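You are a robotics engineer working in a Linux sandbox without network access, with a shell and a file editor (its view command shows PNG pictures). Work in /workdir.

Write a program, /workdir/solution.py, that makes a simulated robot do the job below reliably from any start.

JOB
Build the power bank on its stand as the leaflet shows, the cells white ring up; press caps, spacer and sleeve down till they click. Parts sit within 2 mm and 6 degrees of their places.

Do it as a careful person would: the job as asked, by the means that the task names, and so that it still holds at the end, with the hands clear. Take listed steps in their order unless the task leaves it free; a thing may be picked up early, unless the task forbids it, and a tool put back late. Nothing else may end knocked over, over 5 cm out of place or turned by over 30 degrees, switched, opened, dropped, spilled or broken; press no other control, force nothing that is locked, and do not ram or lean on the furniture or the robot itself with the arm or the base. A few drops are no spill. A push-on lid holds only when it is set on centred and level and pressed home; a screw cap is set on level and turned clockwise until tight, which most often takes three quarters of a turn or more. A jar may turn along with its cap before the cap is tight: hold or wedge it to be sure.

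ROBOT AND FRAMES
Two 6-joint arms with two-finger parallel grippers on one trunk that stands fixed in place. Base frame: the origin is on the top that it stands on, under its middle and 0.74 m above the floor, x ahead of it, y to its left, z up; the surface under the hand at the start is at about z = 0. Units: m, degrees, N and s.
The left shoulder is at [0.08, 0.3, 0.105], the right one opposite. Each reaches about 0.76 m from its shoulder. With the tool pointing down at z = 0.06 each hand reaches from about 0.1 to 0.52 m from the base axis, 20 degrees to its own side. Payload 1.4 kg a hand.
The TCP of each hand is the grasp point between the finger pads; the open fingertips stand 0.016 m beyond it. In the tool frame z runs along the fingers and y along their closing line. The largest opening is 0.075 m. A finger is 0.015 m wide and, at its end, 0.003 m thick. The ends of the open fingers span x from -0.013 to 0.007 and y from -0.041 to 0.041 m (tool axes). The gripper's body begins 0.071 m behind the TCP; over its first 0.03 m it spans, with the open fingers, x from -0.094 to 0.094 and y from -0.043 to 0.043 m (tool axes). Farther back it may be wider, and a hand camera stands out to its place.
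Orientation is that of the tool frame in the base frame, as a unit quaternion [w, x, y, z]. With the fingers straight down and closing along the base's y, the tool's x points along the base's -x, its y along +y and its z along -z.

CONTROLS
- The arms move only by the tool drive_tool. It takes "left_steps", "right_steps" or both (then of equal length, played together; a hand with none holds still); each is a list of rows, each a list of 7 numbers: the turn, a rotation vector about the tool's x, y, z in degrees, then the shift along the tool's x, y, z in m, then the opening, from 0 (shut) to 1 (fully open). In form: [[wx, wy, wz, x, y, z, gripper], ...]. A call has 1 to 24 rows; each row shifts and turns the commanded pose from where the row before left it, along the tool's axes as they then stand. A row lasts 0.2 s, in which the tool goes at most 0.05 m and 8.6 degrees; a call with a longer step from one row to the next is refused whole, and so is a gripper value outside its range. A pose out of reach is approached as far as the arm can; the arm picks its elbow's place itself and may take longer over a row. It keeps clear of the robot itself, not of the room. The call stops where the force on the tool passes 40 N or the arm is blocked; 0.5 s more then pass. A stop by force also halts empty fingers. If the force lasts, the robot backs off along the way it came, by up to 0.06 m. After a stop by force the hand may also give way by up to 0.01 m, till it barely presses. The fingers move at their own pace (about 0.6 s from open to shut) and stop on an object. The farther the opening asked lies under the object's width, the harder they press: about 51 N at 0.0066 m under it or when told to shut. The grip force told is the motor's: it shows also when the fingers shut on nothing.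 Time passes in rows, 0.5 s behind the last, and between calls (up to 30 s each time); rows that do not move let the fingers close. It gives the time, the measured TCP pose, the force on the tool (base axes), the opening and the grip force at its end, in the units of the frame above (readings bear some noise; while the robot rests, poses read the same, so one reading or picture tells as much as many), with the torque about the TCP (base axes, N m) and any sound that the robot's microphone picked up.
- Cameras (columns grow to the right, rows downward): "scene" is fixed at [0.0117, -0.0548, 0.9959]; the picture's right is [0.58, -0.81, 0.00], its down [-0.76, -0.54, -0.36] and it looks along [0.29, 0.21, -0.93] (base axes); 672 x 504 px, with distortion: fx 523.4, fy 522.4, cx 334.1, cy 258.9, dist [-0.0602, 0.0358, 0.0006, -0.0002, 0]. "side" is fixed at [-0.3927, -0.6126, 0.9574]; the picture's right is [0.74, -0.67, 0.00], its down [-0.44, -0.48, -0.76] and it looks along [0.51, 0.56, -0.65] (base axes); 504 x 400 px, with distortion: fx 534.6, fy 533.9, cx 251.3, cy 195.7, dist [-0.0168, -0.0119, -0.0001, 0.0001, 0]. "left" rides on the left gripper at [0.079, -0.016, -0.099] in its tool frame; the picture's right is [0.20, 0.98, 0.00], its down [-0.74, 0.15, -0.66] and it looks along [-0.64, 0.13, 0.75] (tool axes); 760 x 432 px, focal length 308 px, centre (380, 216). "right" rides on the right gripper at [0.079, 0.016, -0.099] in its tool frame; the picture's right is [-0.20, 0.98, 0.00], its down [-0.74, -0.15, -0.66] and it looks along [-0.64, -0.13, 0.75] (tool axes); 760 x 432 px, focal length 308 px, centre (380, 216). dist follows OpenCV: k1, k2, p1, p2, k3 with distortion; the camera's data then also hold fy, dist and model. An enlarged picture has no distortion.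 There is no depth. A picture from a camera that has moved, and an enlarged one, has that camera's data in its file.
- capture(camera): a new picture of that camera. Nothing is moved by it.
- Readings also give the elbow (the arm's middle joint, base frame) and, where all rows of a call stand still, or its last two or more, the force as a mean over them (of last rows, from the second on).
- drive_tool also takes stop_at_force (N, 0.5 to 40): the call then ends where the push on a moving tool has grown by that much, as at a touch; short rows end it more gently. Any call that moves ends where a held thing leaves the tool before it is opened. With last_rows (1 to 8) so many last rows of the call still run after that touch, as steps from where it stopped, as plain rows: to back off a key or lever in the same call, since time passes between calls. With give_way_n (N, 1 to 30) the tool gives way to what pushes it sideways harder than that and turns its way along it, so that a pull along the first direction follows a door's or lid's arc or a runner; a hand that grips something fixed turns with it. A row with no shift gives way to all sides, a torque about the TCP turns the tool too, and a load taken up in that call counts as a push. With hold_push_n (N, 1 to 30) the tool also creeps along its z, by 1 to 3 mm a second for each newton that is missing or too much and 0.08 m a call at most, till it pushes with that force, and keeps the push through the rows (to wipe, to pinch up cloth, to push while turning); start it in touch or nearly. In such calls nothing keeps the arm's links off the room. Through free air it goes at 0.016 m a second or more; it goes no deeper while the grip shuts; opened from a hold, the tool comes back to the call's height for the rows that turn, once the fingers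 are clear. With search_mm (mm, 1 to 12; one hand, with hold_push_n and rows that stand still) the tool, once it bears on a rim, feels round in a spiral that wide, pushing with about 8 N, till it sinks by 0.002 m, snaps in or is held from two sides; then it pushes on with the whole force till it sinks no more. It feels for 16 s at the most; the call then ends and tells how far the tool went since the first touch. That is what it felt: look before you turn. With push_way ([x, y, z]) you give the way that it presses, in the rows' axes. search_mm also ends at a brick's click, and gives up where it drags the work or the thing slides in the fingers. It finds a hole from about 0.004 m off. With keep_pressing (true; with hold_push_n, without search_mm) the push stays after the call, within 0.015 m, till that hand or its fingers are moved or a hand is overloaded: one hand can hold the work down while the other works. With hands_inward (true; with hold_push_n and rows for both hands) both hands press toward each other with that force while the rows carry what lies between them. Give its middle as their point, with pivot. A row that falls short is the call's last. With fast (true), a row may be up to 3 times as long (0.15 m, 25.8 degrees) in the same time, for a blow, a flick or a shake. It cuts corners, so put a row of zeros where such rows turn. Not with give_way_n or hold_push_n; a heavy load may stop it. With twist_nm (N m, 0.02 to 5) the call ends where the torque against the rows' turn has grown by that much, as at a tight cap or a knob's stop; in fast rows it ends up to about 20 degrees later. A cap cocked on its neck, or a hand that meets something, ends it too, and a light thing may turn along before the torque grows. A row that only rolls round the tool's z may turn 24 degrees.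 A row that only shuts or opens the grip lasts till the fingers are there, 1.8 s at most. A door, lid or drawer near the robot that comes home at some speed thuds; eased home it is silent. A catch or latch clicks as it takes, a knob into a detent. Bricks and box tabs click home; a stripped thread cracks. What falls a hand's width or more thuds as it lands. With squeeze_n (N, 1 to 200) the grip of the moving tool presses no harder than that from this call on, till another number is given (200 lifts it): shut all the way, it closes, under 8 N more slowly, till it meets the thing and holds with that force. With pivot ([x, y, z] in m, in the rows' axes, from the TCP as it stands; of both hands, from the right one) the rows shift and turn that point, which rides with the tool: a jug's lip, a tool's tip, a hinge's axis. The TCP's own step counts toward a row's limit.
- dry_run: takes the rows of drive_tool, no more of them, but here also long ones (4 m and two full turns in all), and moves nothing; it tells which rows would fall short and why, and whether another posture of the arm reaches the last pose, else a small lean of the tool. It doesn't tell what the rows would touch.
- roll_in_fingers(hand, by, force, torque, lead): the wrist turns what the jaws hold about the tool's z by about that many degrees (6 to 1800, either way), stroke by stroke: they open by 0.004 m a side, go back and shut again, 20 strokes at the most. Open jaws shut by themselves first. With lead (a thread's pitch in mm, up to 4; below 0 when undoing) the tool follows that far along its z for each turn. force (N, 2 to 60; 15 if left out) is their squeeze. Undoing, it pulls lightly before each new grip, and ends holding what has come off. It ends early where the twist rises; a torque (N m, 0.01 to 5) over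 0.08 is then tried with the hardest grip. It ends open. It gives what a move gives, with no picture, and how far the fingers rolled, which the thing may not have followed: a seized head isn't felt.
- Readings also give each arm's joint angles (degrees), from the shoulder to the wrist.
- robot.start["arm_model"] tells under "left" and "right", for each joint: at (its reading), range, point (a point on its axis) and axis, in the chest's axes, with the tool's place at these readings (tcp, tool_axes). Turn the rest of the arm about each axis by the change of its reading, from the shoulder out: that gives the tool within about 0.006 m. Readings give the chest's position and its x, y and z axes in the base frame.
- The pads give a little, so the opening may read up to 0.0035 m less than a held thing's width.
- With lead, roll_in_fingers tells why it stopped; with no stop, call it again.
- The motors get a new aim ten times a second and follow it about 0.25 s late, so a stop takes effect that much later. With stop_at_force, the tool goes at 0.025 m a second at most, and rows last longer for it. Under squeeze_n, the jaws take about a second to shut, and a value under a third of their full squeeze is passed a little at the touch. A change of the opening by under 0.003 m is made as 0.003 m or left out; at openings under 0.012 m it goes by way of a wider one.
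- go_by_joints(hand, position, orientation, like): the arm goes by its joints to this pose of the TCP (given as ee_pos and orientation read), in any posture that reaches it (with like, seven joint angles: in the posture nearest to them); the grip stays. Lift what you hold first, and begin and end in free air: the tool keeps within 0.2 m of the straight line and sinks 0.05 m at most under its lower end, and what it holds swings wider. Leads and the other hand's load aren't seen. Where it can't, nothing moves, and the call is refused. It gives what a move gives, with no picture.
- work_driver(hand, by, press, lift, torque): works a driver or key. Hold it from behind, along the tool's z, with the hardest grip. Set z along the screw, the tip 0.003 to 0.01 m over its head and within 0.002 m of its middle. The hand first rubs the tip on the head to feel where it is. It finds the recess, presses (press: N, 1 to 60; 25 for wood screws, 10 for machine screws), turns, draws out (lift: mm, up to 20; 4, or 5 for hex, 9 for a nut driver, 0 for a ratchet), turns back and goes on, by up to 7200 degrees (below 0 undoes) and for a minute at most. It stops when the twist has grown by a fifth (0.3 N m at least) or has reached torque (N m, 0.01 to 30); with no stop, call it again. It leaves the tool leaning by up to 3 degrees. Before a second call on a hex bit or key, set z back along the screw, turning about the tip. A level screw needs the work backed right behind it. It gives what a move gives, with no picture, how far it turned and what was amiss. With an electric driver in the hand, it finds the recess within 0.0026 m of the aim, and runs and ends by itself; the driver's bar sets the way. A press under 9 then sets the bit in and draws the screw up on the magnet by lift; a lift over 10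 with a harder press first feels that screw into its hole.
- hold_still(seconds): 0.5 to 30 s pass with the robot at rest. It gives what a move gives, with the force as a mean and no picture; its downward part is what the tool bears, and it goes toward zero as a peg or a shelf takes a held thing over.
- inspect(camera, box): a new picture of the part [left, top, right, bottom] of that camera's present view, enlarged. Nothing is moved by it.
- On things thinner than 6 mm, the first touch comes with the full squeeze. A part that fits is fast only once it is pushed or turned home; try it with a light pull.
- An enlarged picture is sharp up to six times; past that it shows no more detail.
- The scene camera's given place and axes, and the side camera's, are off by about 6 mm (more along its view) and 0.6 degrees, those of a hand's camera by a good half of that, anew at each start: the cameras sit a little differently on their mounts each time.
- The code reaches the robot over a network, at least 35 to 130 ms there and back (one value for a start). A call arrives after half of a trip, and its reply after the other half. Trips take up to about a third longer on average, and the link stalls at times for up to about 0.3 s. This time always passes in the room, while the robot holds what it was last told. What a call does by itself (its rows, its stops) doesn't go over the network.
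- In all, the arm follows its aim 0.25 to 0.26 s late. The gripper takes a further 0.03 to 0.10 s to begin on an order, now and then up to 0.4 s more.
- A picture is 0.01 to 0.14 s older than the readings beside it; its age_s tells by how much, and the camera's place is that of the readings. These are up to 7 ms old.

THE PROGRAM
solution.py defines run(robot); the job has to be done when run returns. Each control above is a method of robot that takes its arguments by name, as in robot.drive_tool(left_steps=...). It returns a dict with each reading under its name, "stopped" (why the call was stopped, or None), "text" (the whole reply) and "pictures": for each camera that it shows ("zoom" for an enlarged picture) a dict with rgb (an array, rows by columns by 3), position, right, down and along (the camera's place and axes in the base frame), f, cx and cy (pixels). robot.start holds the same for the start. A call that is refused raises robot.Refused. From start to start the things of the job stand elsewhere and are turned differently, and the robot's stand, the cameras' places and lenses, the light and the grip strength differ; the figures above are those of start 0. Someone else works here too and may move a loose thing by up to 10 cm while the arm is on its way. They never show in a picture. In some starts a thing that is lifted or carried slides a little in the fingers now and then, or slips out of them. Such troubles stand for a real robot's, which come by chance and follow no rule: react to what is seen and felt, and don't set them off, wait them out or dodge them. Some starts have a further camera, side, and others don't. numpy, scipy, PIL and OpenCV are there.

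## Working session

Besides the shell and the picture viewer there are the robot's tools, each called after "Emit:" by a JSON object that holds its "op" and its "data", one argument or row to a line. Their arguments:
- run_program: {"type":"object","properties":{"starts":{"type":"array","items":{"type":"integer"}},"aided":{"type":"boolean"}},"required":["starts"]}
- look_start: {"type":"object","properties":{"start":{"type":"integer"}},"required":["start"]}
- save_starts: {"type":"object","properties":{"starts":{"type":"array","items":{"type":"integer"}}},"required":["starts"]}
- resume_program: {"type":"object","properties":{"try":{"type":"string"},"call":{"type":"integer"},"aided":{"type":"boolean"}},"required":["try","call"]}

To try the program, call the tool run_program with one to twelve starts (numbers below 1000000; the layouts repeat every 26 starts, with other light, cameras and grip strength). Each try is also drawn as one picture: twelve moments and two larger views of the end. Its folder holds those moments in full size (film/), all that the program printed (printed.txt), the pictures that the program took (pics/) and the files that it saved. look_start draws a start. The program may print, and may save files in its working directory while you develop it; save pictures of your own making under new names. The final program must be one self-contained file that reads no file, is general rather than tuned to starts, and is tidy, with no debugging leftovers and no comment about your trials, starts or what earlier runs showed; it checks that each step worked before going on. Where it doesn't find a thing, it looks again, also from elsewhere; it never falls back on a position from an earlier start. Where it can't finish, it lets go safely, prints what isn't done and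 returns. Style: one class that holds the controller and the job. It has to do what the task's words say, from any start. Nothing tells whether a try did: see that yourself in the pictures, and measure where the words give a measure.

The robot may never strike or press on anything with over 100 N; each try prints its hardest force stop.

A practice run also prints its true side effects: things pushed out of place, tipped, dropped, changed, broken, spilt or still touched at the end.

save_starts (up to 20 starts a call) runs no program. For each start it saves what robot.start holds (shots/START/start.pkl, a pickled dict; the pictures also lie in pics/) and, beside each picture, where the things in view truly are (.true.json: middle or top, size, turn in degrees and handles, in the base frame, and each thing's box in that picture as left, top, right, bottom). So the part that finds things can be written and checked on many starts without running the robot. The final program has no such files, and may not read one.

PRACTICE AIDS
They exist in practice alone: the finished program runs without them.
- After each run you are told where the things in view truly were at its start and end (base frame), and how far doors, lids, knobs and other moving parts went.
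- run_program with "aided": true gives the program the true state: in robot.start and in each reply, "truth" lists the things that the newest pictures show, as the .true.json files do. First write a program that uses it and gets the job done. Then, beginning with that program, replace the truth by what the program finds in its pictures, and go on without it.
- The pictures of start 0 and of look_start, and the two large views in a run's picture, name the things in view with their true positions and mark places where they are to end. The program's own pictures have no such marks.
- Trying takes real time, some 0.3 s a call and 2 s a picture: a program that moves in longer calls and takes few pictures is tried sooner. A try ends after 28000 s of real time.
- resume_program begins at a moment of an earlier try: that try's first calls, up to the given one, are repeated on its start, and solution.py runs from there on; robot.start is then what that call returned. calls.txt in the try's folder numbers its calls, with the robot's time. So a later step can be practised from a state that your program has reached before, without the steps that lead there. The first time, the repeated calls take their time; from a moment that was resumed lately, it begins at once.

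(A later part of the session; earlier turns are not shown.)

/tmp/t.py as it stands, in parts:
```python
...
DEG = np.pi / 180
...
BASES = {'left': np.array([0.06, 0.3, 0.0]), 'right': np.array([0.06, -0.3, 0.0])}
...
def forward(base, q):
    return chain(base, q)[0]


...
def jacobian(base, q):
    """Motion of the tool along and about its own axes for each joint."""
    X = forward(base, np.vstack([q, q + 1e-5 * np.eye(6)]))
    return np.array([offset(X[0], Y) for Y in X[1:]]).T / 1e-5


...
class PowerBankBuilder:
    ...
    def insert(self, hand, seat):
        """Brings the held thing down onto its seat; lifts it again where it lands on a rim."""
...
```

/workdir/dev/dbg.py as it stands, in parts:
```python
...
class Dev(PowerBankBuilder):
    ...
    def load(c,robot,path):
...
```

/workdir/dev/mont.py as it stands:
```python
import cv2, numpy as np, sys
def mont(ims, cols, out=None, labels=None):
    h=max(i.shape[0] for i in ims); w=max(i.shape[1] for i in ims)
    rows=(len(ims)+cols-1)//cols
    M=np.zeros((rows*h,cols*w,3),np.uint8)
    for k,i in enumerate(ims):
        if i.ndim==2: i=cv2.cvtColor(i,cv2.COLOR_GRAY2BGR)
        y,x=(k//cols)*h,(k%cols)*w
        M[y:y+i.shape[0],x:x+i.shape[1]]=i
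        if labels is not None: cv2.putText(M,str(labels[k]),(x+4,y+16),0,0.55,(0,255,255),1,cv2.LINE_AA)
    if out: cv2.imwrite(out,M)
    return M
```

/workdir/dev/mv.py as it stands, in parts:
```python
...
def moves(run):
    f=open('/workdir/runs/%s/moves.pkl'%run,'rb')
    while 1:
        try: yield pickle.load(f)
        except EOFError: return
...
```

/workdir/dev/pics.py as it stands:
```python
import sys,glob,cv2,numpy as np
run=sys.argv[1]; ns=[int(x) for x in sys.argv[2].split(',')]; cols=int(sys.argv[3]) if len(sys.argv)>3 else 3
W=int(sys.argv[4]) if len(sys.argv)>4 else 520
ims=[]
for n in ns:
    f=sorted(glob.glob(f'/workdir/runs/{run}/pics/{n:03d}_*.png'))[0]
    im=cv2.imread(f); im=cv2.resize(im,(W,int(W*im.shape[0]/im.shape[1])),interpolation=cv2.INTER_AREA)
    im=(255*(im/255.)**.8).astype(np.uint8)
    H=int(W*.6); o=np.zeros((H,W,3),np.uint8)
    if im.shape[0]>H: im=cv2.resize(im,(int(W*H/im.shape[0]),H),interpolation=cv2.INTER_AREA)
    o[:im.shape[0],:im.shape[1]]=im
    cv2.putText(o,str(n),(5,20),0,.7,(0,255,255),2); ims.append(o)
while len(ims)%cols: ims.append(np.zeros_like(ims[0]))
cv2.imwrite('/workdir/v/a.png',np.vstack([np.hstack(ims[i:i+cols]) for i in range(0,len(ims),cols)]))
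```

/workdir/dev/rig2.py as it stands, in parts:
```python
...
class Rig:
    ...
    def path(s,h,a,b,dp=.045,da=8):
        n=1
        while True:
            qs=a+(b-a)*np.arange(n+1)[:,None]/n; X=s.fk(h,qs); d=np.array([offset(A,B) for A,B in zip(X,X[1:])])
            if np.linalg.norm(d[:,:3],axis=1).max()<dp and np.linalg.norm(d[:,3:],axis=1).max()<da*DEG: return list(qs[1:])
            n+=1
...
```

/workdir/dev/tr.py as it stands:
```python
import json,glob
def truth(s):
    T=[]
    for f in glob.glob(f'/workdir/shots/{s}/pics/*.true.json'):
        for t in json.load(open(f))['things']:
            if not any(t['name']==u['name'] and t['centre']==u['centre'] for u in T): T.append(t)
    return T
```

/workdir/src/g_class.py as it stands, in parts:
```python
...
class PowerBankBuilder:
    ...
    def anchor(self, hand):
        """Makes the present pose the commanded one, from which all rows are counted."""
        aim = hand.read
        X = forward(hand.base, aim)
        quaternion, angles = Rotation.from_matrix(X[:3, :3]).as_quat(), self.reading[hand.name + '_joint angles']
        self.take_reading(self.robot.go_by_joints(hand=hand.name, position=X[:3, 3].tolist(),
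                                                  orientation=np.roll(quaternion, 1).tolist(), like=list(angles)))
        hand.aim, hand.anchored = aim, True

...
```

```bash
cd /workdir; cat dev/dbg.py; sed -n 1,130p src/g_class.py; sed -n 660,725p src/g_class.py
```

```text
from lib import *
import lib,os
U=np.array([MM]*3+[DEG]*3)
class Counter:
    def __init__(s,robot,n=0): s._r=robot; s.n=n; s.start=robot.start; s.Refused=robot.Refused; s.last=robot.start; s.truth={}
    def __getattr__(s,k):
        f=getattr(s._r,k)
        def g(**kw):
            s.n+=1; r=f(**kw)
            if r.get('truth'): s.seen=r['truth']
            if 'text' in r and k not in('inspect','capture'):
                t=[l for l in r['text'].split('\n') if not l.startswith(('left_','right_','chest','clock','truth','stops so far')) and 'allow a turn' not in l]
                if any(t): LOG('   TEXT',' | '.join(t)[:300])
            return r
        return g
_log=[None]
def LOG(*a):
    if _log[0] is None: _log[0]=open('log.txt','w')
    print(*a,file=_log[0],flush=True)
def f2(a,n=2): return '['+' '.join(f'{x:.{n}f}' for x in np.ravel(a))+']'
def pack(v): return Record(**{**{k:x for k,x in v.__dict__.items() if k not in('tints','coarse')},'image':cv2.imencode('.jpg',np.clip(v.image*.8,0,255).astype(np.uint8),[1,97,cv2.IMWRITE_JPEG_SAMPLING_FACTOR,cv2.IMWRITE_JPEG_SAMPLING_FACTOR_444])[1]})
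class Dev(PowerBankBuilder):
    keep=True
    def __init__(s,robot):
        super().__init__(Counter(robot)); s.obs=[]
    def note(s,what,*a):
        n=s.robot.n
        if what in('observe','fingers','adopt'):
            view,thing,Z,fit,good=a
            LOG(n,what,thing.kind,getattr(view.camera,'name','kept'),'f%d'%view.f,'OK' if good else 'NO',*(['None'] if fit is None else ['m%.2f s%.2f'%(fit.match,fit.share),f2(offset(Z,fit.pose)/U,1)]))
            if s.keep and view.image.shape[0]<1000:
                if not hasattr(view,'id'):
                    view.id=len(glob.glob('view*.jpg')); cv2.imwrite('view%03d.jpg'%view.id,np.clip(view.image[...,::-1]*.8,0,255).astype(np.uint8),[1,96])
                with open('obs.pkl','ab') as f: pickle.dump(dict(n=n,id=view.id,f=view.f,centre=view.centre,kind=thing.kind,Z=Z,fit=fit,good=good,held=any(thing.parent is h for h in s.hands),built=getattr(thing,'seat',None) is not None,
                    blockers=[(Y,next((k for k in MODELS if MODELS[k] is m),None) or m.bodies[0][0][0,1]*2-.00036,g) for Y,m,g in (s.blockers(view,thing,Z) if what!='fingers' else [])]),f)
        elif what=='closeup':
            if s.keep:
                s.views=[pack(v) for v in a[1]+a[2]+a[3]]; s.extra=(s.things.index(a[0]) if False else [t is a[0] for t in s.things].index(True),a[4],s.true(a[0])); s.snap('close%d'%n); s.views=None
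        elif what=='route': LOG(n,'route',a[0].name,'%.1f'%(a[1]*1e3),f2(np.array(a[2])[:,:3]/DEG,0))
        elif what=='plan':
            l=a[0]; g=s.pose(l.thing)@l.turn@l.grip@l.skew; LOG(n,'PLAN',l.thing.kind,f2(s.pose(l.thing)[:3,3]*1e3,0),'tilt %.0f'%(tilt_of(s.pose(l.thing))/DEG),l.hand.name,'w%.0f'%(l.width*1e3),'skew',f2(rotvec(l.skew[:3,:3])[::2]/DEG,0),'tip',f2(apply(l.grip,EZ*TIP)*1e3,0),'lean %.0f roll %.0f cost %.1f'%(np.arcsin(-g[2,0])/DEG,np.arcsin(g[2,1])/DEG,l.cost),'seat %.0f/%d'%(l.seat[0,3]*1e3,l.seat[0,0]) if l.seat is not None else 'aside')
        elif what=='misfit': LOG(n,what,a[0].kind,f2(a[1]/U,1),'F',f2([s.push(h) for h in s.hands if h.held],1))
        elif what=='done': s.tell(a[0].kind); s.snap('%s%d'%(a[0].kind.replace(' ',''),len(s.built(a[0].kind))))
        else: LOG(n,what,*[x.kind if hasattr(x,'kind') else f2(x/U) if np.shape(x)==(6,) else f2(x*1e3,0) if np.shape(x)==(3,) else '%.2f'%(x*1e3) if isinstance(x,float) else x for x in a])
    def follow(s,hand,goals,scatter=2.,**o):
        r0=hand.read
        try: super().follow(hand,goals,scatter,**o)
        finally: LOG(s.robot.n,'   mv',hand.name[0],len(goals),'t%.0f'%s.reading['clock'],'d',f2((goals[-1]-r0)/DEG,1),'miss',f2((hand.read-goals[-1])/DEG),'F',f2(s.reading[hand.name+'_contact_force'],1))
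    def send(s,hand,aims,**o):
        r0,a0=hand.read,hand.aim
        try: super().send(hand,aims,**o)
        finally:
            if s.keep:
                with open('moves.pkl','ab') as f: pickle.dump(dict(n=s.robot.n,hand=hand.name,r0=r0,a0=a0,aims=np.array(aims),r1=hand.read,held=hand.held and hand.held.kind,F=s.reading[hand.name+'_contact_force'],T=s.reading[hand.name+'_torque'],who=[sys._getframe(k).f_code.co_name for k in (1,2,3,4)],stop=s.reading['stopped'],sag=hand.sag,fr=hand.friction,t=s.reading['clock']),f)
    def search(s,views):
        if not isinstance(s.robot,Record):
            s.views=[pack(v) for v in views]
            s.snap('search%d'%s.robot.n); s.views=None
        return super().search(views)
    def true(s,t):
        T=[u for u in getattr(s.robot,'seen',None) or [] if KIND.get(u['name'])==t.kind]
        if not T or t.pose is None: return None
        c=apply(s.pose(t),t.shape.middle); u=min(T,key=lambda u:np.linalg.norm(c-u['centre']))
        LOG('   TRUTH',t.kind,f2(np.array(u['centre'])*1e3,0),'z',u['foot_top_z'],'yaw',u['yaw'],'tilt',u.get('tilt'),'| est',f2(c*1e3,0),'yaw %.0f tilt %.0f'%(yaw_of(s.pose(t))/DEG,tilt_of(s.pose(t))/DEG)); return u
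    def identify(s,t,*a):
        r=super().identify(t,*a); LOG(s.robot.n,'IDENT',r); s.true(t); return r
    def tell(s,*kinds):
        T=getattr(s.robot,'seen',None)
        if not T: return
        st=[t for t in T if 'stand' in t['name']]
        if st: s.tstand=st[0]
        S=inv(flat(*s.tstand['centre'][:2],0,s.tstand['yaw']*DEG))
        for t in T:
            c=apply(S,t['centre'])
            if KIND.get(t['name']) in kinds and np.linalg.norm(c[:2])<.07: LOG('   TRUE',KIND[t['name']],f2(c*1e3,1),t['foot_top_z'],'yaw',(t['yaw']-s.tstand['yaw']+90)%180-90,'tilt',t.get('tilt'))
    def snap(s,tag):
        r=s.robot; s.robot=None; sb=s.__dict__.pop('setbacks',None); s.n=r.n; fl=s.field; s.field=None; rd=s.reading; s.reading={k:v for k,v in rd.items() if k!='pictures'}
        pickle.dump(s.__dict__,open(f'state_{tag}.pkl','wb')); s.robot=r; s.setbacks=sb; s.field=fl; s.reading=rd; LOG('SNAP',tag,r.n)
    @classmethod
    def load(c,robot,path):
        s=c.__new__(c); s.__dict__=pickle.load(open(path,'rb')); s.robot=Counter(robot,s.n) if robot else Record(n=0)
        s.setbacks=(Trouble,np.linalg.LinAlgError)+((robot.Refused,) if robot else ())
        for t in s.things:
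            t.shape=MODELS[t.kind]; t.part=PARTS[t.kind]
            if not hasattr(t,'seat'): t.seat=np.eye(4) if t.kind=='stand' else None if not t.built else min((x@F for x in t.part.seats for F in FLIPS),key=lambda X:np.abs(X-t.pose).sum())
        if not any(t.kind=='holder' for t in s.things): s.things.insert(7,s.new_node('holder',None,None,np.eye(6),shape=MODELS['holder'],part=PARTS['holder'],seat=None,last=None))
        s.__dict__.setdefault('ribs',[]); s.__dict__.setdefault('bins',np.zeros(COLUMNS.shape[:2],bool)); s.__dict__.setdefault('clicked',False); s.__dict__.setdefault('troubles',np.zeros(16,int)); s.__dict__.setdefault('caution',.004); s.__dict__.setdefault('failures',[]); s.__dict__.setdefault('attempt',None); s.__dict__.setdefault('cards',np.zeros(COLUMNS.shape[:2],bool))
        for t in s.things: t.__dict__.setdefault('last',None); t.__dict__.setdefault('tried',[]); t.__dict__.setdefault('strayed',False)
        for h in s.hands:
            h.__dict__.setdefault('anchored',True)
            if not hasattr(h,'lag_cov'): h.lag_cov=np.tile(np.diag([0.3 * DEG, 0.15 * DEG]) ** 2, (6, 1, 1))
        for v in getattr(s,'views',None) or []: v.image=cv2.imdecode(v.image,1).astype(np.float32)/.8
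        if not robot: s.keep=False
        elif 'left_joint angles' in robot.start:
            old=s.reading; s.reading=robot.start
            d=max(np.abs(s.joints(h.name)-h.read).max()/DEG+100*abs(s.width(h)-old[h.name+'_width'])*5 for h in s.hands); LOG('LOAD diff %.2f'%d)
            assert d<2,'replay diverged %.1f'%d
            s.take_reading(robot.start)
        else: s.reading=dict(s.reading)
        return s

class Dropper(Dev):
    """opens the fingers somewhere on a carry"""
    chance=0.; rng=np.random.default_rng()
    def send(s,hand,aims,**o):
        who=[sys._getframe(k).f_code.co_name for k in (1,2,3,4) ]
        if hand.held and s.chance and ('rise' in who or 'travel' in who) and s.rng.random()<(s.chance*.25 if 'rise' in who else s.chance):
            k=s.rng.integers(min(3,len(aims)-1),len(aims)); rows=[]; keep=hand.opening; s.chance=0
            X=forward(hand.base,np.array([hand.aim]+list(aims[:k+2])))
            for j,(A,B) in enumerate(zip(X,X[1:])):
                d=offset(A,B); rows.append([*(d[3:]/DEG).tolist(),*d[:3].tolist(),(keep if j<k-1 else s.width(hand)+.005)/.075])
            for f in range(0,len(rows),24): s.take_reading(s.robot.drive_tool(**{hand.name+'_steps':rows[f:f+24]}))
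            hand.aim=aims[:k+2][-1]; hand.opening=s.width(hand); LOG(s.robot.n,'INJECT',who[2:],k,len(aims),s.reading['text'].count('thud'))
            s.lose(hand); raise Trouble('injected drop')
        return super().send(hand,aims,**o)
    only=None
    def loose(s,part): return [s.only] if s.only is not None else super().loose(part)

class Camp(Dev):
    """full build in which the fingers open by chance on a carry"""
    p=.3; where=None; rng=np.random.default_rng(); last_drop=None
    def take(s,hand,thing,*a):
        super().take(hand,thing,*a)
        p=s.p*(.5 if thing.kind=='cell' else 1)*(.3 if s.last_drop is thing else 1)
        s.where=s.rng.choice(['rise','travel','align'],p=[.2,.55,.25]) if s.rng.random()<p else None
    def send(s,hand,aims,**o):
        who=[sys._getframe(k).f_code.co_name for k in (1,2,3,4)]
        if hand.held and s.where in who and (s.where!='rise' or 'pick' in who):
            k=s.rng.integers(min(3,len(aims)-1),len(aims)); rows=[]; keep=hand.opening; s.where=None; s.last_drop=hand.held
            X=forward(hand.base,np.array([hand.aim]+list(aims[:k+2])))
            for j,(A,B) in enumerate(zip(X,X[1:])):
                d=offset(A,B); rows.append([*(d[3:]/DEG).tolist(),*d[:3].tolist(),(keep if j<k-1 else s.width(hand)+.004)/.075])
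            for f in range(0,len(rows),24):
                s.take_reading(s.robot.drive_tool(**{hand.name+'_steps':rows[f:f+24]}))
                if s.reading['stopped']: break
            hand.aim=aims[:k+2][-1]
            if s.reading['stopped']: hand.aim,hand.anchored=hand.read,False
            hand.opening=s.width(hand); LOG(s.robot.n,'INJECT',hand.held.kind,who[2:],k,len(aims))
            s.reading=dict(s.reading,text='left the tool'); s.lose(hand); raise Trouble('injected drop')
        return super().send(hand,aims,**o)
    def build(s):
        s.snap('survey'); s.troubles+=6; super().build()


class Trouble(Exception):
    """A step has not worked."""


class PowerBankBuilder:
    """Keeps one Kalman estimate of the arms' errors, the cameras and the parts, and builds by it."""

    def __init__(self, robot):
        self.robot, self.reading = robot, robot.start
        self.cov, self.nodes = np.zeros((0, 0)), []
        self.hands = [self.new_hand(name) for name in BASES]
        self.scene = self.new_camera('scene', None, spread(7, 7, 12, 0.7, 0.7, 0.7))
        self.things = [self.new_node(kind, None, None, np.eye(6), shape=MODELS[kind], part=PARTS[kind], seat=None,
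                                     last=None, tried=[], strayed=False) for kind in SEARCH_ORDER]
        self.stand, self.ribs = self.things[0], []
        self.stand.seat = np.eye(4)
        self.heights = np.full(COLUMNS.shape[:2], np.inf)
        self.cards, self.bins = np.zeros((2, *COLUMNS.shape[:2]), bool)
        self.field, self.clicked, self.failures, self.attempt, self.caution = None, False, [], None, CAUTION
        self.troubles = np.zeros(len(self.things), int)
        self.setbacks = (Trouble, robot.Refused, ValueError)

    # ------------------------------------------------------------ the estimate

    def new_node(self, kind, parent, pose, cov, **more):
        node = Record(kind=kind, parent=parent, pose=pose, slot=slice(len(self.cov), len(self.cov) + len(cov)), **more)
        self.cov = block_diag(self.cov, cov)
        self.nodes.append(node)
        return node

    def new_hand(self, name):
        """A hand's errors are a lasting offset and a passing play for each joint."""
        hand = self.new_node('hand', None, None, np.diag(np.r_[OFFSETS, np.full(6, PLAY)] ** 2), name=name,
                             base=BASES[name], error=np.zeros((2, 6)), read=self.joints(name), sag=np.zeros(6),
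                             friction=FRICTION, lag_cov=np.tile(np.diag([0.5 * DEG, 0.15 * DEG]) ** 2, (6, 1, 1)),
                             opening=OPEN, held=None, anchored=False)
        hand.aim = hand.read
        hand.camera = self.new_camera(name, hand, spread(4, 4, 4, 0.4, 0.4, 0.4))
        return hand

    def new_camera(self, name, parent, cov):
        picture = self.robot.start['pictures'][name]
        gain = table_gain(picture['rgb'])
        return self.new_node('camera', parent, inv(self.pose(parent)) @ camera_pose(picture), cov, name=name,
                             gain=np.ones(3) if gain is None else gain, f=picture['f'],
                             centre=np.array([picture['cx'], picture['cy']]),
                             size=np.array(picture['rgb'].shape[1::-1]))

    def pose(self, node):
        if node is None:
            return np.eye(4)
        if node.kind == 'hand':
            return forward(node.base, node.read + node.error.sum(0))
        return self.pose(node.parent) @ node.pose

    def rates(self, node):
        """How a node moves, in its own axes, with each error of the estimate."""
        if node is None:
            return np.zeros((6, len(self.cov)))
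        rates = self.rates(node.parent)
        if node.kind == 'hand':
            rates[:, node.slot] = np.tile(jacobian(node.base, node.read + node.error.sum(0)), 2)
        else:
            rates = adjoint(inv(node.pose)) @ rates
            rates[:, node.slot] += np.eye(6)
        return rates

    def relative(self, a, b):
        """The pose of b in the axes of a, and its rates."""
        Z = inv(self.pose(a)) @ self.pose(b)
        return Z, self.rates(b) - adjoint(inv(Z)) @ self.rates(a)

    def doubt(self, a, b):
        """How far from its estimate b may well be, as seen from a."""
        H = self.relative(a, b)[1][:3]
        return np.sqrt(np.trace(H @ self.cov @ H.T))

    def update(self, H, information, pull):
        PH = self.cov @ H.T
        gain = PH @ np.linalg.inv(np.eye(len(H)) + information @ H @ PH)
        self.cov = self.cov - gain @ information @ PH.T
        self.cov = (self.cov + self.cov.T) / 2
        change = gain @ pull
        for node in self.nodes:
            if node.kind == 'hand':
                node.error = node.error + change[node.slot].reshape(2, 6)
            elif node.pose is not None:
                node.pose = nudge(node.pose, change[node.slot])

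    def expect(self, a, b, X, *sigma):
        """Takes it as measured that b has the pose X in the axes of a."""
        Z, H = self.relative(a, b)
        information = np.linalg.inv(spread(*sigma))
        self.update(H, information, information @ offset(Z, X))

    def restart(self, node, parent, pose, cov):
        node.parent, node.pose = parent, pose
        self.cov[node.slot], self.cov[:, node.slot] = 0, 0
        self.cov[node.slot, node.slot] = cov

    def redefine(self, node, parent, pose, H):
        T = np.eye(len(self.cov))
        T[node.slot] = H
        node.parent, node.pose, self.cov = parent, pose, T @ self.cov @ T.T

    def attach(self, node, parent):
        self.redefine(node, parent, *self.relative(parent, node))

    def loosen(self, node, cov):
        self.cov[node.slot, node.slot] += cov

    def found(self, *kinds):
        return [t for t in self.things if t.pose is not None and (not kinds or t.kind in kinds)]

    def distance(self, thing, points):
        return prism_distance(self.pose(thing), thing.shape.high, thing.shape.rounding, points)

    def others(self, thing):
        """All that the thing, or the fingers that take it, may come up against."""
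        return [other for other in self.found() + self.ribs if other is not thing]

    def floor(self, thing):
        """The height of the broad surface under the thing: the table, the card with the ribs or the stand's base."""
        X = self.pose(thing)
        under, lowest = apply(X, thing.shape.middle) * [1, 1, 0], apply(X, thing.shape.corners)[:, 2].min()
        if self.distance(self.stand, under + MM * EZ) < 0:
            return self.stand.shape.high[2] * (lowest > self.stand.shape.high[2] - 3 * MM)
        share = np.average(self.cards, weights=np.exp(-np.linalg.norm(FEET - under, axis=2) / 0.004))
        self.follow(hand, goals[1:], **options)

    def glide(self, hand, X, speed=0.03, start=None, **options):
        """Takes the tool along a straight line to the pose X, from where it is or else from the given start."""
        start = self.pose(hand) if start is None else start
        d = offset(start, X)
        count = int(max(np.linalg.norm(d[:3]), 0.15 * np.linalg.norm(d[3:])) / speed / 0.2) + 3
        self.follow(hand, [self.posture(hand, nudge(start, t * d)) for t in eased(count)], **options)

    def approach(self, hand, goal):
        """Brings the joints that are off the goal to it, slowly and always from the same side."""
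        back = BACK * (np.abs(goal - hand.read) > 1e-9)
        start = np.maximum(goal - back, LIMITS[0])
        count = 3 + int(np.abs(start - hand.read).max() / (3 * DEG))
        self.follow(hand, [*(hand.read + np.outer(eased(count), start - hand.read)),
                           *(goal + np.outer(np.linspace(1, 0, 10) ** 2, start - goal))], 1.0)

    def lower(self, hand, X, within, short=4 * MM):
        """Takes the tool straight down to the pose X, and mends its height with the shoulder. It may stop
        short by so much where it meets something."""
        self.glide(hand, X, 0.02)
        for _ in range(7):
            miss = offset(X, self.pose(hand))
            self.note('lowered', miss)
            high = self.pose(hand)[2, 3] - X[2, 3]
            if self.push(hand) > TOUCH:
                if high < short:
                    return
                self.send(hand, [hand.read + hand.sag])
                self.rise(hand, 0.02)
                raise Trouble(f'the {hand.name} fingers have landed on something')
            if abs(miss[0]) > 3.5 * MM or abs(miss[1]) > 2.5 * MM:
                self.glide(hand, frame(p=0.008 * upward(X)) @ X)
                self.glide(hand, X, 0.01)
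            elif abs(high) > within:
                self.approach(hand, hand.read + SHOULDER_ONLY * high / self.reach(hand))
            else:
                return

    def reach(self, hand):
        """The shoulder's lever."""
        return np.linalg.norm(self.pose(hand)[:2, 3] - hand.base[:2]) - SHOULDER[0]

    def give(self, hand):
        """How far the command has to lie under what the tool bears on for a push of a few newtons."""
        return np.clip(0.07 * self.reach(hand) ** 2, 0.004, 0.012)

    def grip(self, hand, opening, **options):
        hand.opening = float(np.clip(opening, 0, OPEN))
        self.send(hand, [hand.aim], **options)

    def posture(self, hand, X):
        """The joint readings that bring the tool to the pose X, or as near to it as they can. Where a joint
        is at its limit, the place of the fingertips counts for more than their direction."""
        inward = unit((hand.base - X[:3, 3]) * [1, 1, 0] - EZ * max(X[2, 3] - 0.2, 0))
        while np.isnan(q := inverse(hand.base, X)).any():
            X = frame(p=0.01 * inward) @ X
            if not inward @ (hand.base - X[:3, 3]) > 0:
                raise Trouble('a pose is out of reach')
        error, weights = hand.error.sum(0), np.diag([1, 1, 1, 0.03, 0.03, 0.03]) @ adjoint(shift(z=-TIP))
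        low, high = np.maximum(LIMITS[0] + DEG + error, np.minimum(q, STRETCHED)), LIMITS[1] - DEG + error
        for _ in range(0 if np.all(q == q.clip(low, high)) else 4):
            q = q.clip(low, high)
            A = weights @ jacobian(hand.base, q) * ((q > low) & (q < high))
            q = q + np.linalg.solve(A.T @ A + 1e-4 * np.eye(6), A.T @ weights @ offset(forward(hand.base, q), X))
        return q.clip(low, high) - error
```

```bash
cd /workdir; export OMP_NUM_THREADS=1; cat > dev/stiff.py <<'E'
import sys,glob,pickle; sys.path.insert(0,'/workdir/dev')
from lib import *
def loads(f):
    out=[]
    with open(f,'rb') as h:
        while True:
            try: out.append(pickle.load(h))
            except EOFError: return out
def Jb(base,q):
    X=forward(base,q); J=jacobian(base,q); R=X[:3,:3]
    return np.vstack([R@J[:3],R@J[3:]])
def presses(pattern):
    for f in sorted(glob.glob(pattern)):
        M=loads(f); cur=[]
        for i,m in enumerate(M):
            if m['who'][0]=='press':
                if not cur: cur=[M[i-1]]
                cur.append(m)
            elif cur:
                yield f.split('/')[-2],cur; cur=[]
if __name__=='__main__':
    D=[];T=[];runs=[]
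    for run,P in presses('/workdir/runs/06[578]_*/moves.pkl'):
        for m in P:
            if m['stop'] or 'T' not in m: continue
            b=BASES[m['hand']]
            T.append(-Jb(b,m['r1']).T@np.r_[m['F'],m['T']]); D.append(m['aims'][-1]-m['r1']); runs.append(run+m['hand'])
    D=np.array(D);T=np.array(T); runs=np.array(runs); print(len(D))
    for j in range(6):
        # remove per-run offsets
        d=D[:,j].copy(); t=T[:,j].copy()
        for r in set(runs): k=runs==r; d[k]-=d[k].mean(); t[k]-=t[k].mean()
        k=(d@t)/(d@d); print(j,'K %.1f Nm/rad'%k,'res %.3f of %.3f'%((t-k*d).std(),t.std()),'d std deg %.2f'%(d.std()/DEG))
    print('per run K2,K3,K4')
    for r in sorted(set(runs))[:14]:
        k=runs==r
        print(r,k.sum(),[round(np.polyfit(D[k,j],T[k,j],1)[0],1) for j in range(6)])
E
python3 dev/stiff.py
```

```text
1056
0 K 38.8 Nm/rad res 0.342 of 0.401 d std deg 0.31
1 K 71.5 Nm/rad res 0.987 of 1.637 d std deg 1.05
2 K 64.1 Nm/rad res 0.493 of 1.425 d std deg 1.20
3 K 1.0 Nm/rad res 0.318 of 0.319 d std deg 1.50
4 K 8.6 Nm/rad res 0.140 of 0.163 d std deg 0.55
5 K 2.4 Nm/rad res 0.054 of 0.056 d std deg 0.36
per run K2,K3,K4
065_start120left 34 [np.float64(1.7), np.float64(42.8), np.float64(58.7), np.float64(0.6), np.float64(3.1), np.float64(3.5)]
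065_start123left 40 [np.float64(36.2), np.float64(56.4), np.float64(50.4), np.float64(3.6), np.float64(-0.4), np.float64(9.4)]
065_start124left 32 [np.float64(13.9), np.float64(84.6), np.float64(61.4), np.float64(2.2), np.float64(1.1), np.float64(-1.4)]
065_start127left 43 [np.float64(50.1), np.float64(81.4), np.float64(68.8), np.float64(3.7), np.float64(12.0), np.float64(1.8)]
065_start128left 21 [np.float64(106.4), np.float64(91.1), np.float64(71.7), np.float64(-5.4), np.float64(11.7), np.float64(2.1)]
065_start128right 12 [np.float64(-3.6), np.float64(67.6), np.float64(77.6), np.float64(-11.3), np.float64(-6.5), np.float64(7.8)]
065_start134left 37 [np.float64(21.3), np.float64(60.1), np.float64(60.9), np.float64(2.1), np.float64(3.3), np.float64(0.8)]
065_start156left 34 [np.float64(49.9), np.float64(63.2), np.float64(69.3), np.float64(4.9), np.float64(7.9), np.float64(3.4)]
065_start200left 38 [np.float64(-2.4), np.float64(66.4), np.float64(65.1), np.float64(0.4), np.float64(6.7), np.float64(0.8)]
065_start201left 41 [np.float64(14.5), np.float64(73.8), np.float64(64.9), np.float64(4.1), np.float64(9.3), np.float64(2.3)]
065_start207left 23 [np.float64(49.0), np.float64(59.2), np.float64(68.0), np.float64(4.7), np.float64(10.2), np.float64(6.6)]
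065_start207right 11 [np.float64(28.3), np.float64(83.8), np.float64(64.8), np.float64(-14.0), np.float64(15.9), np.float64(-6.0)]
065_start208left 30 [np.float64(-3.6), np.float64(82.7), np.float64(65.8), np.float64(2.9), np.float64(2.1), np.float64(1.8)]
065_start208right 6 [np.float64(127.6), np.float64(90.0), np.float64(82.6), np.float64(-7.5), np.float64(21.6), np.float64(10.8)]
```

```bash
cd /workdir; export OMP_NUM_THREADS=1; cat > /tmp/s2.py <<'E'
import sys; sys.path.insert(0,'/workdir/dev')
from stiff import *
D=[];T=[]
n=0
for run,P in presses('/workdir/runs/06[578]_*/moves.pkl'):
    P=[m for m in P if not m['stop']]
    if len(P)<4: continue
    b=BASES[P[1]['hand']]
    t=np.array([-Jb(b,m['r1']).T@np.r_[m['F'],m['T']] for m in P]); d=np.array([m['aims'][-1]-m['r1'] for m in P])
    D+=list(d-d.mean(0)); T+=list(t-t.mean(0))
    if P[1]['who'][1]=='tap' and len(P)>7 and n<5:
        n+=1; print(run,P[1]['hand'],f2(forward(b,P[0]['r1'])[:3,3]*1e3,0) if 0 else np.round(forward(b,P[0]['r1'])[:3,3]*1e3))
        for m,tt,dd in zip(P,t,d): print('  F',np.round(m['F'],1),'tau',np.round(tt,2),'d',np.round(dd/DEG,1),'dq',np.round((m['r1']-P[0]['r1'])/DEG,1))
D=np.array(D);T=np.array(T)
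for j in range(6):
    k=(D[:,j]@T[:,j])/(D[:,j]@D[:,j]); print(j,'K %.1f'%k,'res %.3f of %.3f'%((T[:,j]-k*D[:,j]).std(),T[:,j].std()),'d %.2f'%(D[:,j].std()/DEG))
E
python3 /tmp/s2.py | cut -c1-200
```

```text
065_start123 left [245. 487. 127.]
  F [1.8 1.1 4.1] tau [0.11 0.92 1.33 0.29 0.13 0.09] d [-0.3 -0.9  2.1 -1.2 -0.3 -0. ] dq [0. 0. 0. 0. 0. 0.]
  F [0.8 2.2 6.8] tau [-0.29  1.54  1.92  0.21 -0.05  0.04] d [-0.3 -0.7  2.8 -1.9 -0.3 -0. ] dq [ 0.  -0.2  0.3 -0.2  0.   0. ]
  F [1.4 1.4 8.9] tau [0.01 2.1  2.38 0.14 0.18 0.04] d [-0.3 -0.1  3.2 -2.4 -0.3 -0. ] dq [ 0.  -0.7  0.8 -0.7  0.   0. ]
  F [ 0.9  2.2 11.9] tau [-0.25  2.74  3.05  0.04  0.03  0.03] d [-0.3  0.3  3.6 -2.9 -0.3 -0. ] dq [ 0.  -1.1  1.3 -1.2  0.   0. ]
  F [ 0.8  1.9 14.3] tau [-0.2   3.34  3.55 -0.06  0.09  0.02] d [-0.3  1.1  3.8 -3.1 -0.3 -0. ] dq [ 0.  -1.8  2.  -2.   0.   0. ]
  F [ 0.4  2.5 16.8] tau [-0.37  3.9   4.13 -0.11  0.03 -0.02] d [-0.3  1.5  4.4 -3.8 -0.3 -0.1] dq [ 0.  -2.1  2.3 -2.3  0.   0.1]
  F [-0.5  1.9 18. ] tau [-0.45  4.19  4.17 -0.37 -0.04 -0.02] d [-0.3  2.1  4.6 -4.  -0.4 -0.1] dq [ 0.  -2.6  3.  -3.   0.1  0.1]
  F [-1.7 -0.1  1.2] tau [-0.32  0.33 -0.   -0.3  -0.17 -0.05] d [-0.3  0.5  0.5  0.3 -0.4 -0. ] dq [ 0.  -1.4  1.6 -1.5  0.1  0. ]
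065_start123 left [253. 517. 131.]
  F [0.5 2.2 3.5] tau [-0.3   0.84  1.3   0.43 -0.14 -0.03] d [-0.3 -1.2  2.9 -1.6  0.4  0.2] dq [0. 0. 0. 0. 0. 0.]
  F [0.7 1.4 6.6] tau [-0.16  1.73  2.02  0.37 -0.03  0.05] d [-0.3 -0.5  3.2 -1.9  0.4  0.2] dq [ 0.  -0.7  0.9 -0.9  0.   0. ]
  F [-0.1  0.3 10. ] tau [-0.11  2.6   2.51 -0.01  0.05  0.02] d [-0.3  0.1  3.6 -2.4  0.4  0.1] dq [ 0.  -1.2  1.6 -1.6  0.   0.1]
  F [ 1.1  0.5 11.4] tau [0.1  2.93 3.09 0.22 0.12 0.07] d [-0.4  0.7  4.2 -2.9  0.4  0.1] dq [ 0.1 -1.8  2.2 -2.3  0.   0.1]
  F [-1.   0.  14.3] tau [-0.24  3.81  3.53 -0.08 -0.07 -0.02] d [-0.3  1.5  4.4 -3.2  0.4  0.1] dq [ 0.  -2.5  3.1 -3.2  0.   0.1]
  F [-0.8  0.6 17.5] tau [-0.34  4.65  4.55  0.13 -0.11  0.01] d [-0.3  2.2  4.8 -3.6  0.4  0.1] dq [ 0.  -3.1  3.8 -4.   0.   0.1]
  F [-1.6 -1.5 19.7] tau [-0.11  5.25  4.61 -0.37  0.01 -0.  ] d [-0.3  2.8  5.2 -4.2  0.4  0.1] dq [ 0.  -3.5  4.5 -4.6  0.   0.1]
  F [-0.5 -1.5  0.5] tau [ 0.16  0.19 -0.2  -0.33  0.12  0.02] d [-0.3  0.1  1.2  0.1  0.4  0.1] dq [ 0.  -1.3  1.7 -1.7  0.   0.1]
065_start127 left [314. 173. 132.]
  F [ 1.7 -1.   3.1] tau [ 0.04  0.74  1.15  0.38 -0.12 -0.07] d [ 0.1 -0.1  0.5 -0.7  0.7  0.7] dq [0. 0. 0. 0. 0. 0.]
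  F [ 1.2 -1.8  6.1] tau [ 0.28  1.49  1.83  0.3  -0.02 -0.02] d [ 0.1  0.5  0.8 -1.   0.6  0.7] dq [ 0.  -0.6  0.8 -0.7  0.1  0. ]
  F [ 1.2 -1.3  8.6] tau [ 0.2   2.18  2.39  0.23 -0.24 -0.08] d [ 0.2  1.1  1.1 -1.3  0.5  0.8] dq [-0.1 -1.2  1.5 -1.5  0.2 -0.1]
  F [ 0.1 -2.1 11.1] tau [ 0.51  2.84  2.89  0.09 -0.1  -0.01] d [ 0.2  1.6  1.6 -1.9  0.3  0.8] dq [-0.1 -1.7  2.1 -2.   0.4 -0.1]
  F [-0.8 -2.4 14.1] tau [ 0.72  3.6   3.45 -0.1  -0.15 -0.  ] d [ 0.2  2.3  1.9 -2.2  0.2  0.8] dq [-0.1 -2.3  2.8 -2.8  0.5 -0.1]
  F [-1.  -2.7 16.2] tau [ 0.79  4.18  4.03 -0.06 -0.1   0.03] d [ 0.3  3.   2.2 -2.6  0.1  0.8] dq [-0.2 -2.9  3.5 -3.5  0.6 -0.1]
  F [-2.1 -2.3 19. ] tau [ 0.88  4.88  4.4  -0.39 -0.21  0.01] d [ 0.4  3.3  2.7 -3.2  0.1  0.8] dq [-0.3 -3.2  4.  -4.   0.6 -0.1]
  F [-2.5  0.7 -0.9] tau [ 0.09 -0.11 -0.73 -0.51  0.15  0.16] d [ 0.4  1.6 -1.7  1.3  0.1  0.7] dq [-0.3 -1.7  2.2 -2.   0.6  0. ]
065_start128 right [385.  29. 135.]
  F [1.8 3.2 4.5] tau [-0.45  1.81  1.72  0.91 -0.13 -0.07] d [ 0.2 -1.8  2.3 -2.   0.6  0.2] dq [0. 0. 0. 0. 0. 0.]
  F [1.2 2.  7.3] tau [-0.26  3.12  2.37  0.74 -0.04 -0.03] d [ 0.2 -0.2  2.1 -1.9  0.5  0.1] dq [ 0.  -2.8  5.  -3.8  0.1  0.1]
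  F [ 0.2  0.9 10.7] tau [-0.2   4.6   3.07  0.49 -0.05 -0.06] d [ 0.2  1.2  2.2 -2.   0.5  0.1] dq [ 0.  -5.   9.1 -7.   0.1  0.1]
  F [-0.9  0.8 13.3] tau [-0.55  5.75  3.74  0.45 -0.13 -0.04] d [ 0.2  2.7  2.1 -2.   0.5  0.1] dq [  0.   -7.1  12.9 -10.1   0.1   0.1]
  F [-2.9 -0.7 16.5] tau [-0.7   7.26  4.31  0.1  -0.21 -0.07] d [ 0.2  3.9  2.6 -2.6  0.5  0.2] dq [  0.   -8.6  15.7 -12.5   0.1   0. ]
  F [-3.  -2.2 19.8] tau [-0.24  8.74  5.15  0.07 -0.06 -0.04] d [ 0.2  5.   3.2 -3.3  0.3  0.3] dq [  0.   -9.9  18.1 -14.6   0.3  -0.1]
  F [-4.5 -3.7 22.6] tau [-0.26  9.94  5.56 -0.29 -0.01  0.03] d [ 0.2  6.1  3.7 -4.2  0.3  0.3] dq [  0.  -11.   20.3 -16.4   0.3  -0.1]
  F [-3.4 -3.5 -0.8] tau [-0.   -0.14 -1.   -1.17 -0.    0.08] d [ 0.3  0.4 -0.5  1.9  0.2  0.5] dq [-0.1 -2.2  2.8 -3.9  0.4 -0.3]
065_start156 left [252. 109. 131.]
  F [ 2.2 -1.3  4. ] tau [-0.14  0.92  1.48  0.48  0.11  0.04] d [-0.1 -0.2  0.7 -0.2  0.7 -0.3] dq [0. 0. 0. 0. 0. 0.]
  F [ 2.1 -0.4  6.5] tau [-0.32  1.56  1.92  0.28  0.06  0.04] d [ 0.   0.4  1.  -0.5  0.7 -0.2] dq [-0.1 -0.6  0.7 -0.7  0.  -0.1]
  F [ 1.8 -0.2  8.5] tau [-0.28  2.05  2.28  0.14  0.11  0.  ] d [ 0.   0.9  1.5 -1.   0.7 -0.1] dq [-0.1 -1.1  1.2 -1.3  0.  -0.2]
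  F [ 2.2  0.2 11.7] tau [-0.43  2.83  3.04  0.09  0.12 -0.01] d [ 0.   1.4  2.  -1.5  0.8 -0.1] dq [-0.1 -1.5  1.7 -1.8 -0.1 -0.2]
  F [ 1.1  0.9 14.3] tau [-0.34  3.49  3.35 -0.25  0.23 -0.04] d [ 0.   2.1  2.2 -1.7  0.8 -0.1] dq [-0.1 -2.2  2.5 -2.6 -0.1 -0.2]
  F [ 1.2  1.5 17.1] tau [-0.48  4.2   3.96 -0.36  0.25 -0.06] d [ 0.   2.4  2.8 -2.4  0.8 -0.1] dq [-0.1 -2.4  2.8 -2.9 -0.1 -0.2]
  F [ 0.3  2.3 19.2] tau [-0.55  4.71  4.18 -0.67  0.31  0.  ] d [ 0.   3.1  2.9 -2.7  0.7 -0.1] dq [-0.1 -3.   3.6 -3.7  0.  -0.2]
  F [ 0.3  1.6 -0.4] tau [-0.37 -0.04 -0.23 -0.13 -0.22 -0.06] d [ 0.   1.1 -0.9  1.4  0.6 -0.1] dq [-0.1 -1.3  1.6 -1.6  0.1 -0.2]
0 K 48.4 res 0.232 of 0.249 d 0.11
1 K 79.2 res 0.870 of 1.540 d 0.92
2 K 67.0 res 0.346 of 1.331 d 1.10
3 K -0.3 res 0.280 of 0.280 d 1.39
4 K 5.6 res 0.108 of 0.111 d 0.24
5 K 8.9 res 0.045 of 0.047 d 0.09
```

```bash
cd /workdir
ls runs/069_start230/pics | grep -c png; ls runs/069_start230/pics | grep scene.png | tr '\n' ' '
```

```text
313
000_scene.png 014_scene.png 029_scene.png 044_scene.png 059_scene.png 074_scene.png 089_scene.png 107_scene.png 301_scene.png 336_scene.png 488_scene.png 756_scene.png 
```

View /workdir/runs/069_start230/film.png

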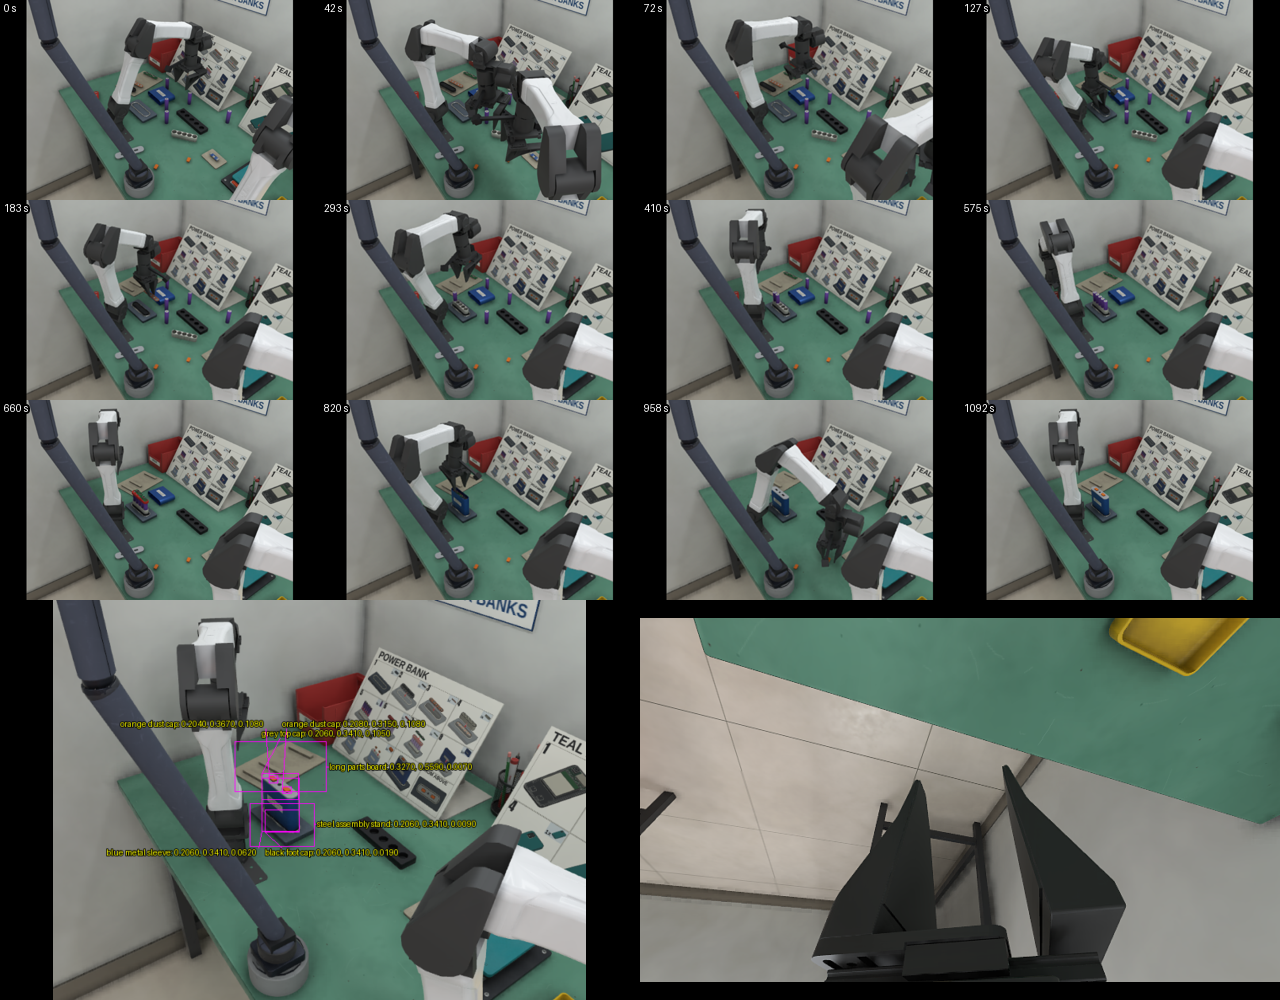

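```bash
cd /workdir; python3 dev/pics.py 069_start230 0,107,301,336,488,756 3 640
```

```text
(no output)
```

View /workdir/v/a.png

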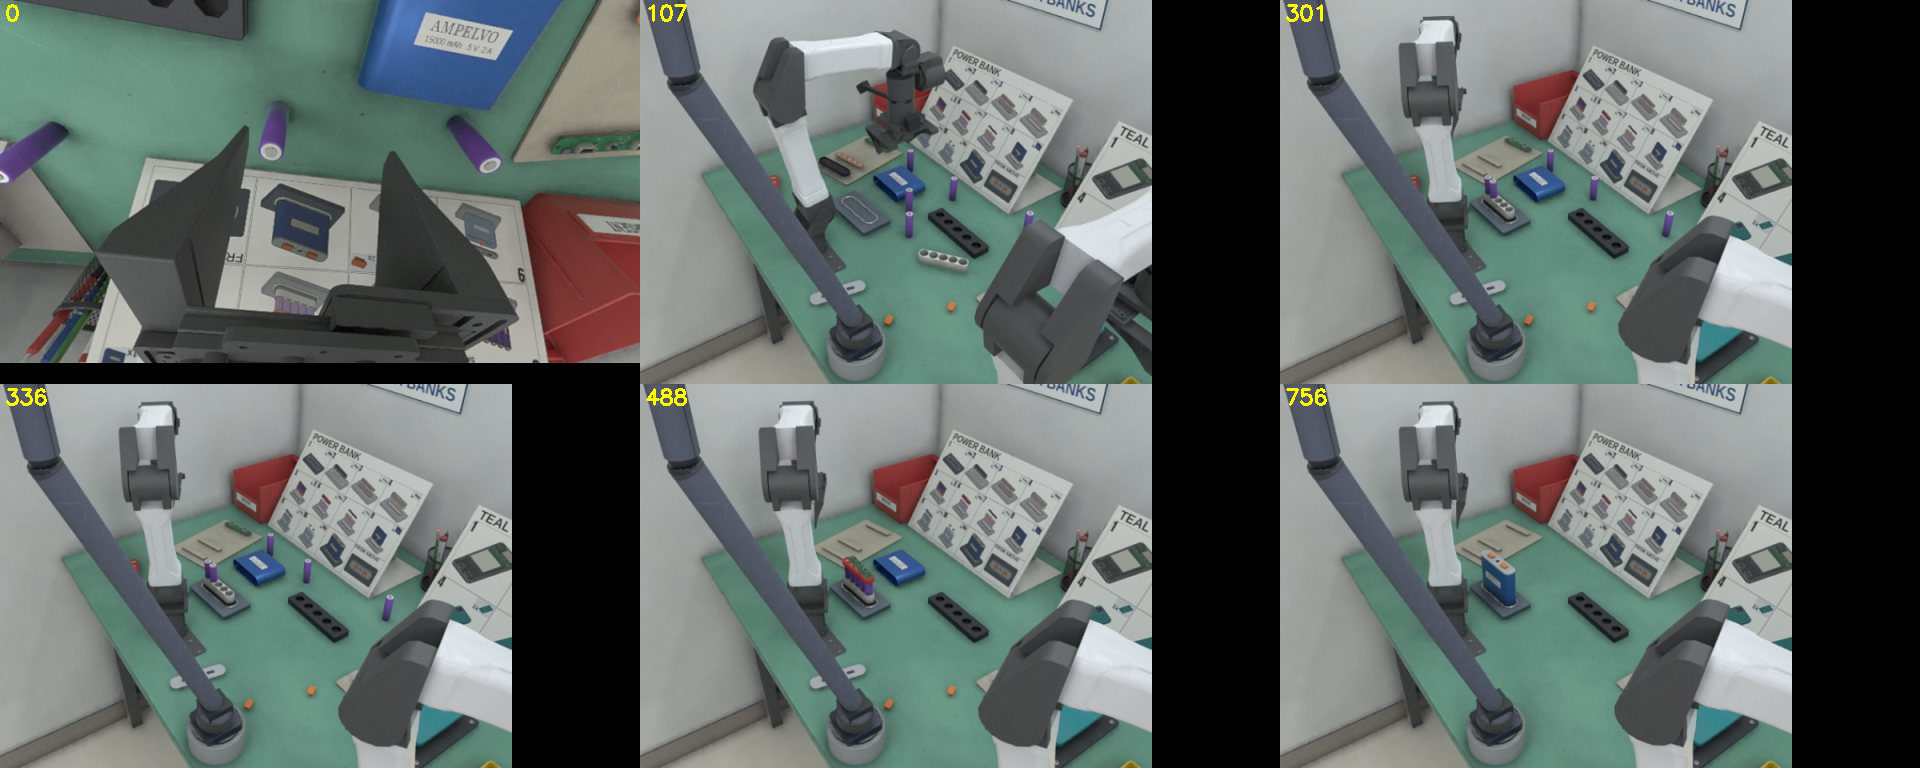

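```bash
cd /workdir; cat runs/069_start230/pics/301_scene.json | cut -c1-500; cat > dev/spot.py <<'E'
import sys,glob,json,cv2,numpy as np
run=sys.argv[1]; P=np.array([float(x) for x in sys.argv[2].split(',')]); R=float(sys.argv[3]) if len(sys.argv)>3 else .07
ims=[]
for f in sorted(glob.glob(f'/workdir/runs/{run}/pics/*.json')):
    j=json.load(open(f))
    j=j.get('camera',j)
    d=P-np.array(j['position']); z=d@j['along']
    if z<.05: continue
    u=j['cx']+j['f']*(d@j['right'])/z; v=j['cy']+j['f']*(d@j['down'])/z; r=j['f']*R/z
    im=cv2.imread(f[:-4]+'png')
    if not(0<u<im.shape[1] and 0<v<im.shape[0]): continue
    o=cv2.warpAffine(im,np.array([[80/r,0,80-u*80/r],[0,80/r,80-v*80/r]]),(160,160))
    cv2.putText(o,f.split('/')[-1][:5],(2,14),0,.5,(0,255,255),1); ims.append(o)
print(len(ims))
while len(ims)%10: ims.append(np.zeros_like(ims[0]))
cv2.imwrite('/workdir/v/a.png',np.vstack([np.hstack(ims[i:i+10]) for i in range(0,len(ims),10)]))
E
python3 dev/spot.py 069_start230 0.289,-0.055,0.015
```

```text
{"position": [-0.234, -0.4653, 0.7345], "right": [0.8373, -0.5467, 0.0], "down": [-0.325, -0.4978, -0.8041], "along": [0.4396, 0.6733, -0.5945], "f": 641.3, "cx": 334.1, "cy": 258.9, "fy": 640.1, "dist": [-0.0602, 0.0358, 0.0006, -0.0002, 0], "model": "radial", "age_s": 0.069}
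51
```

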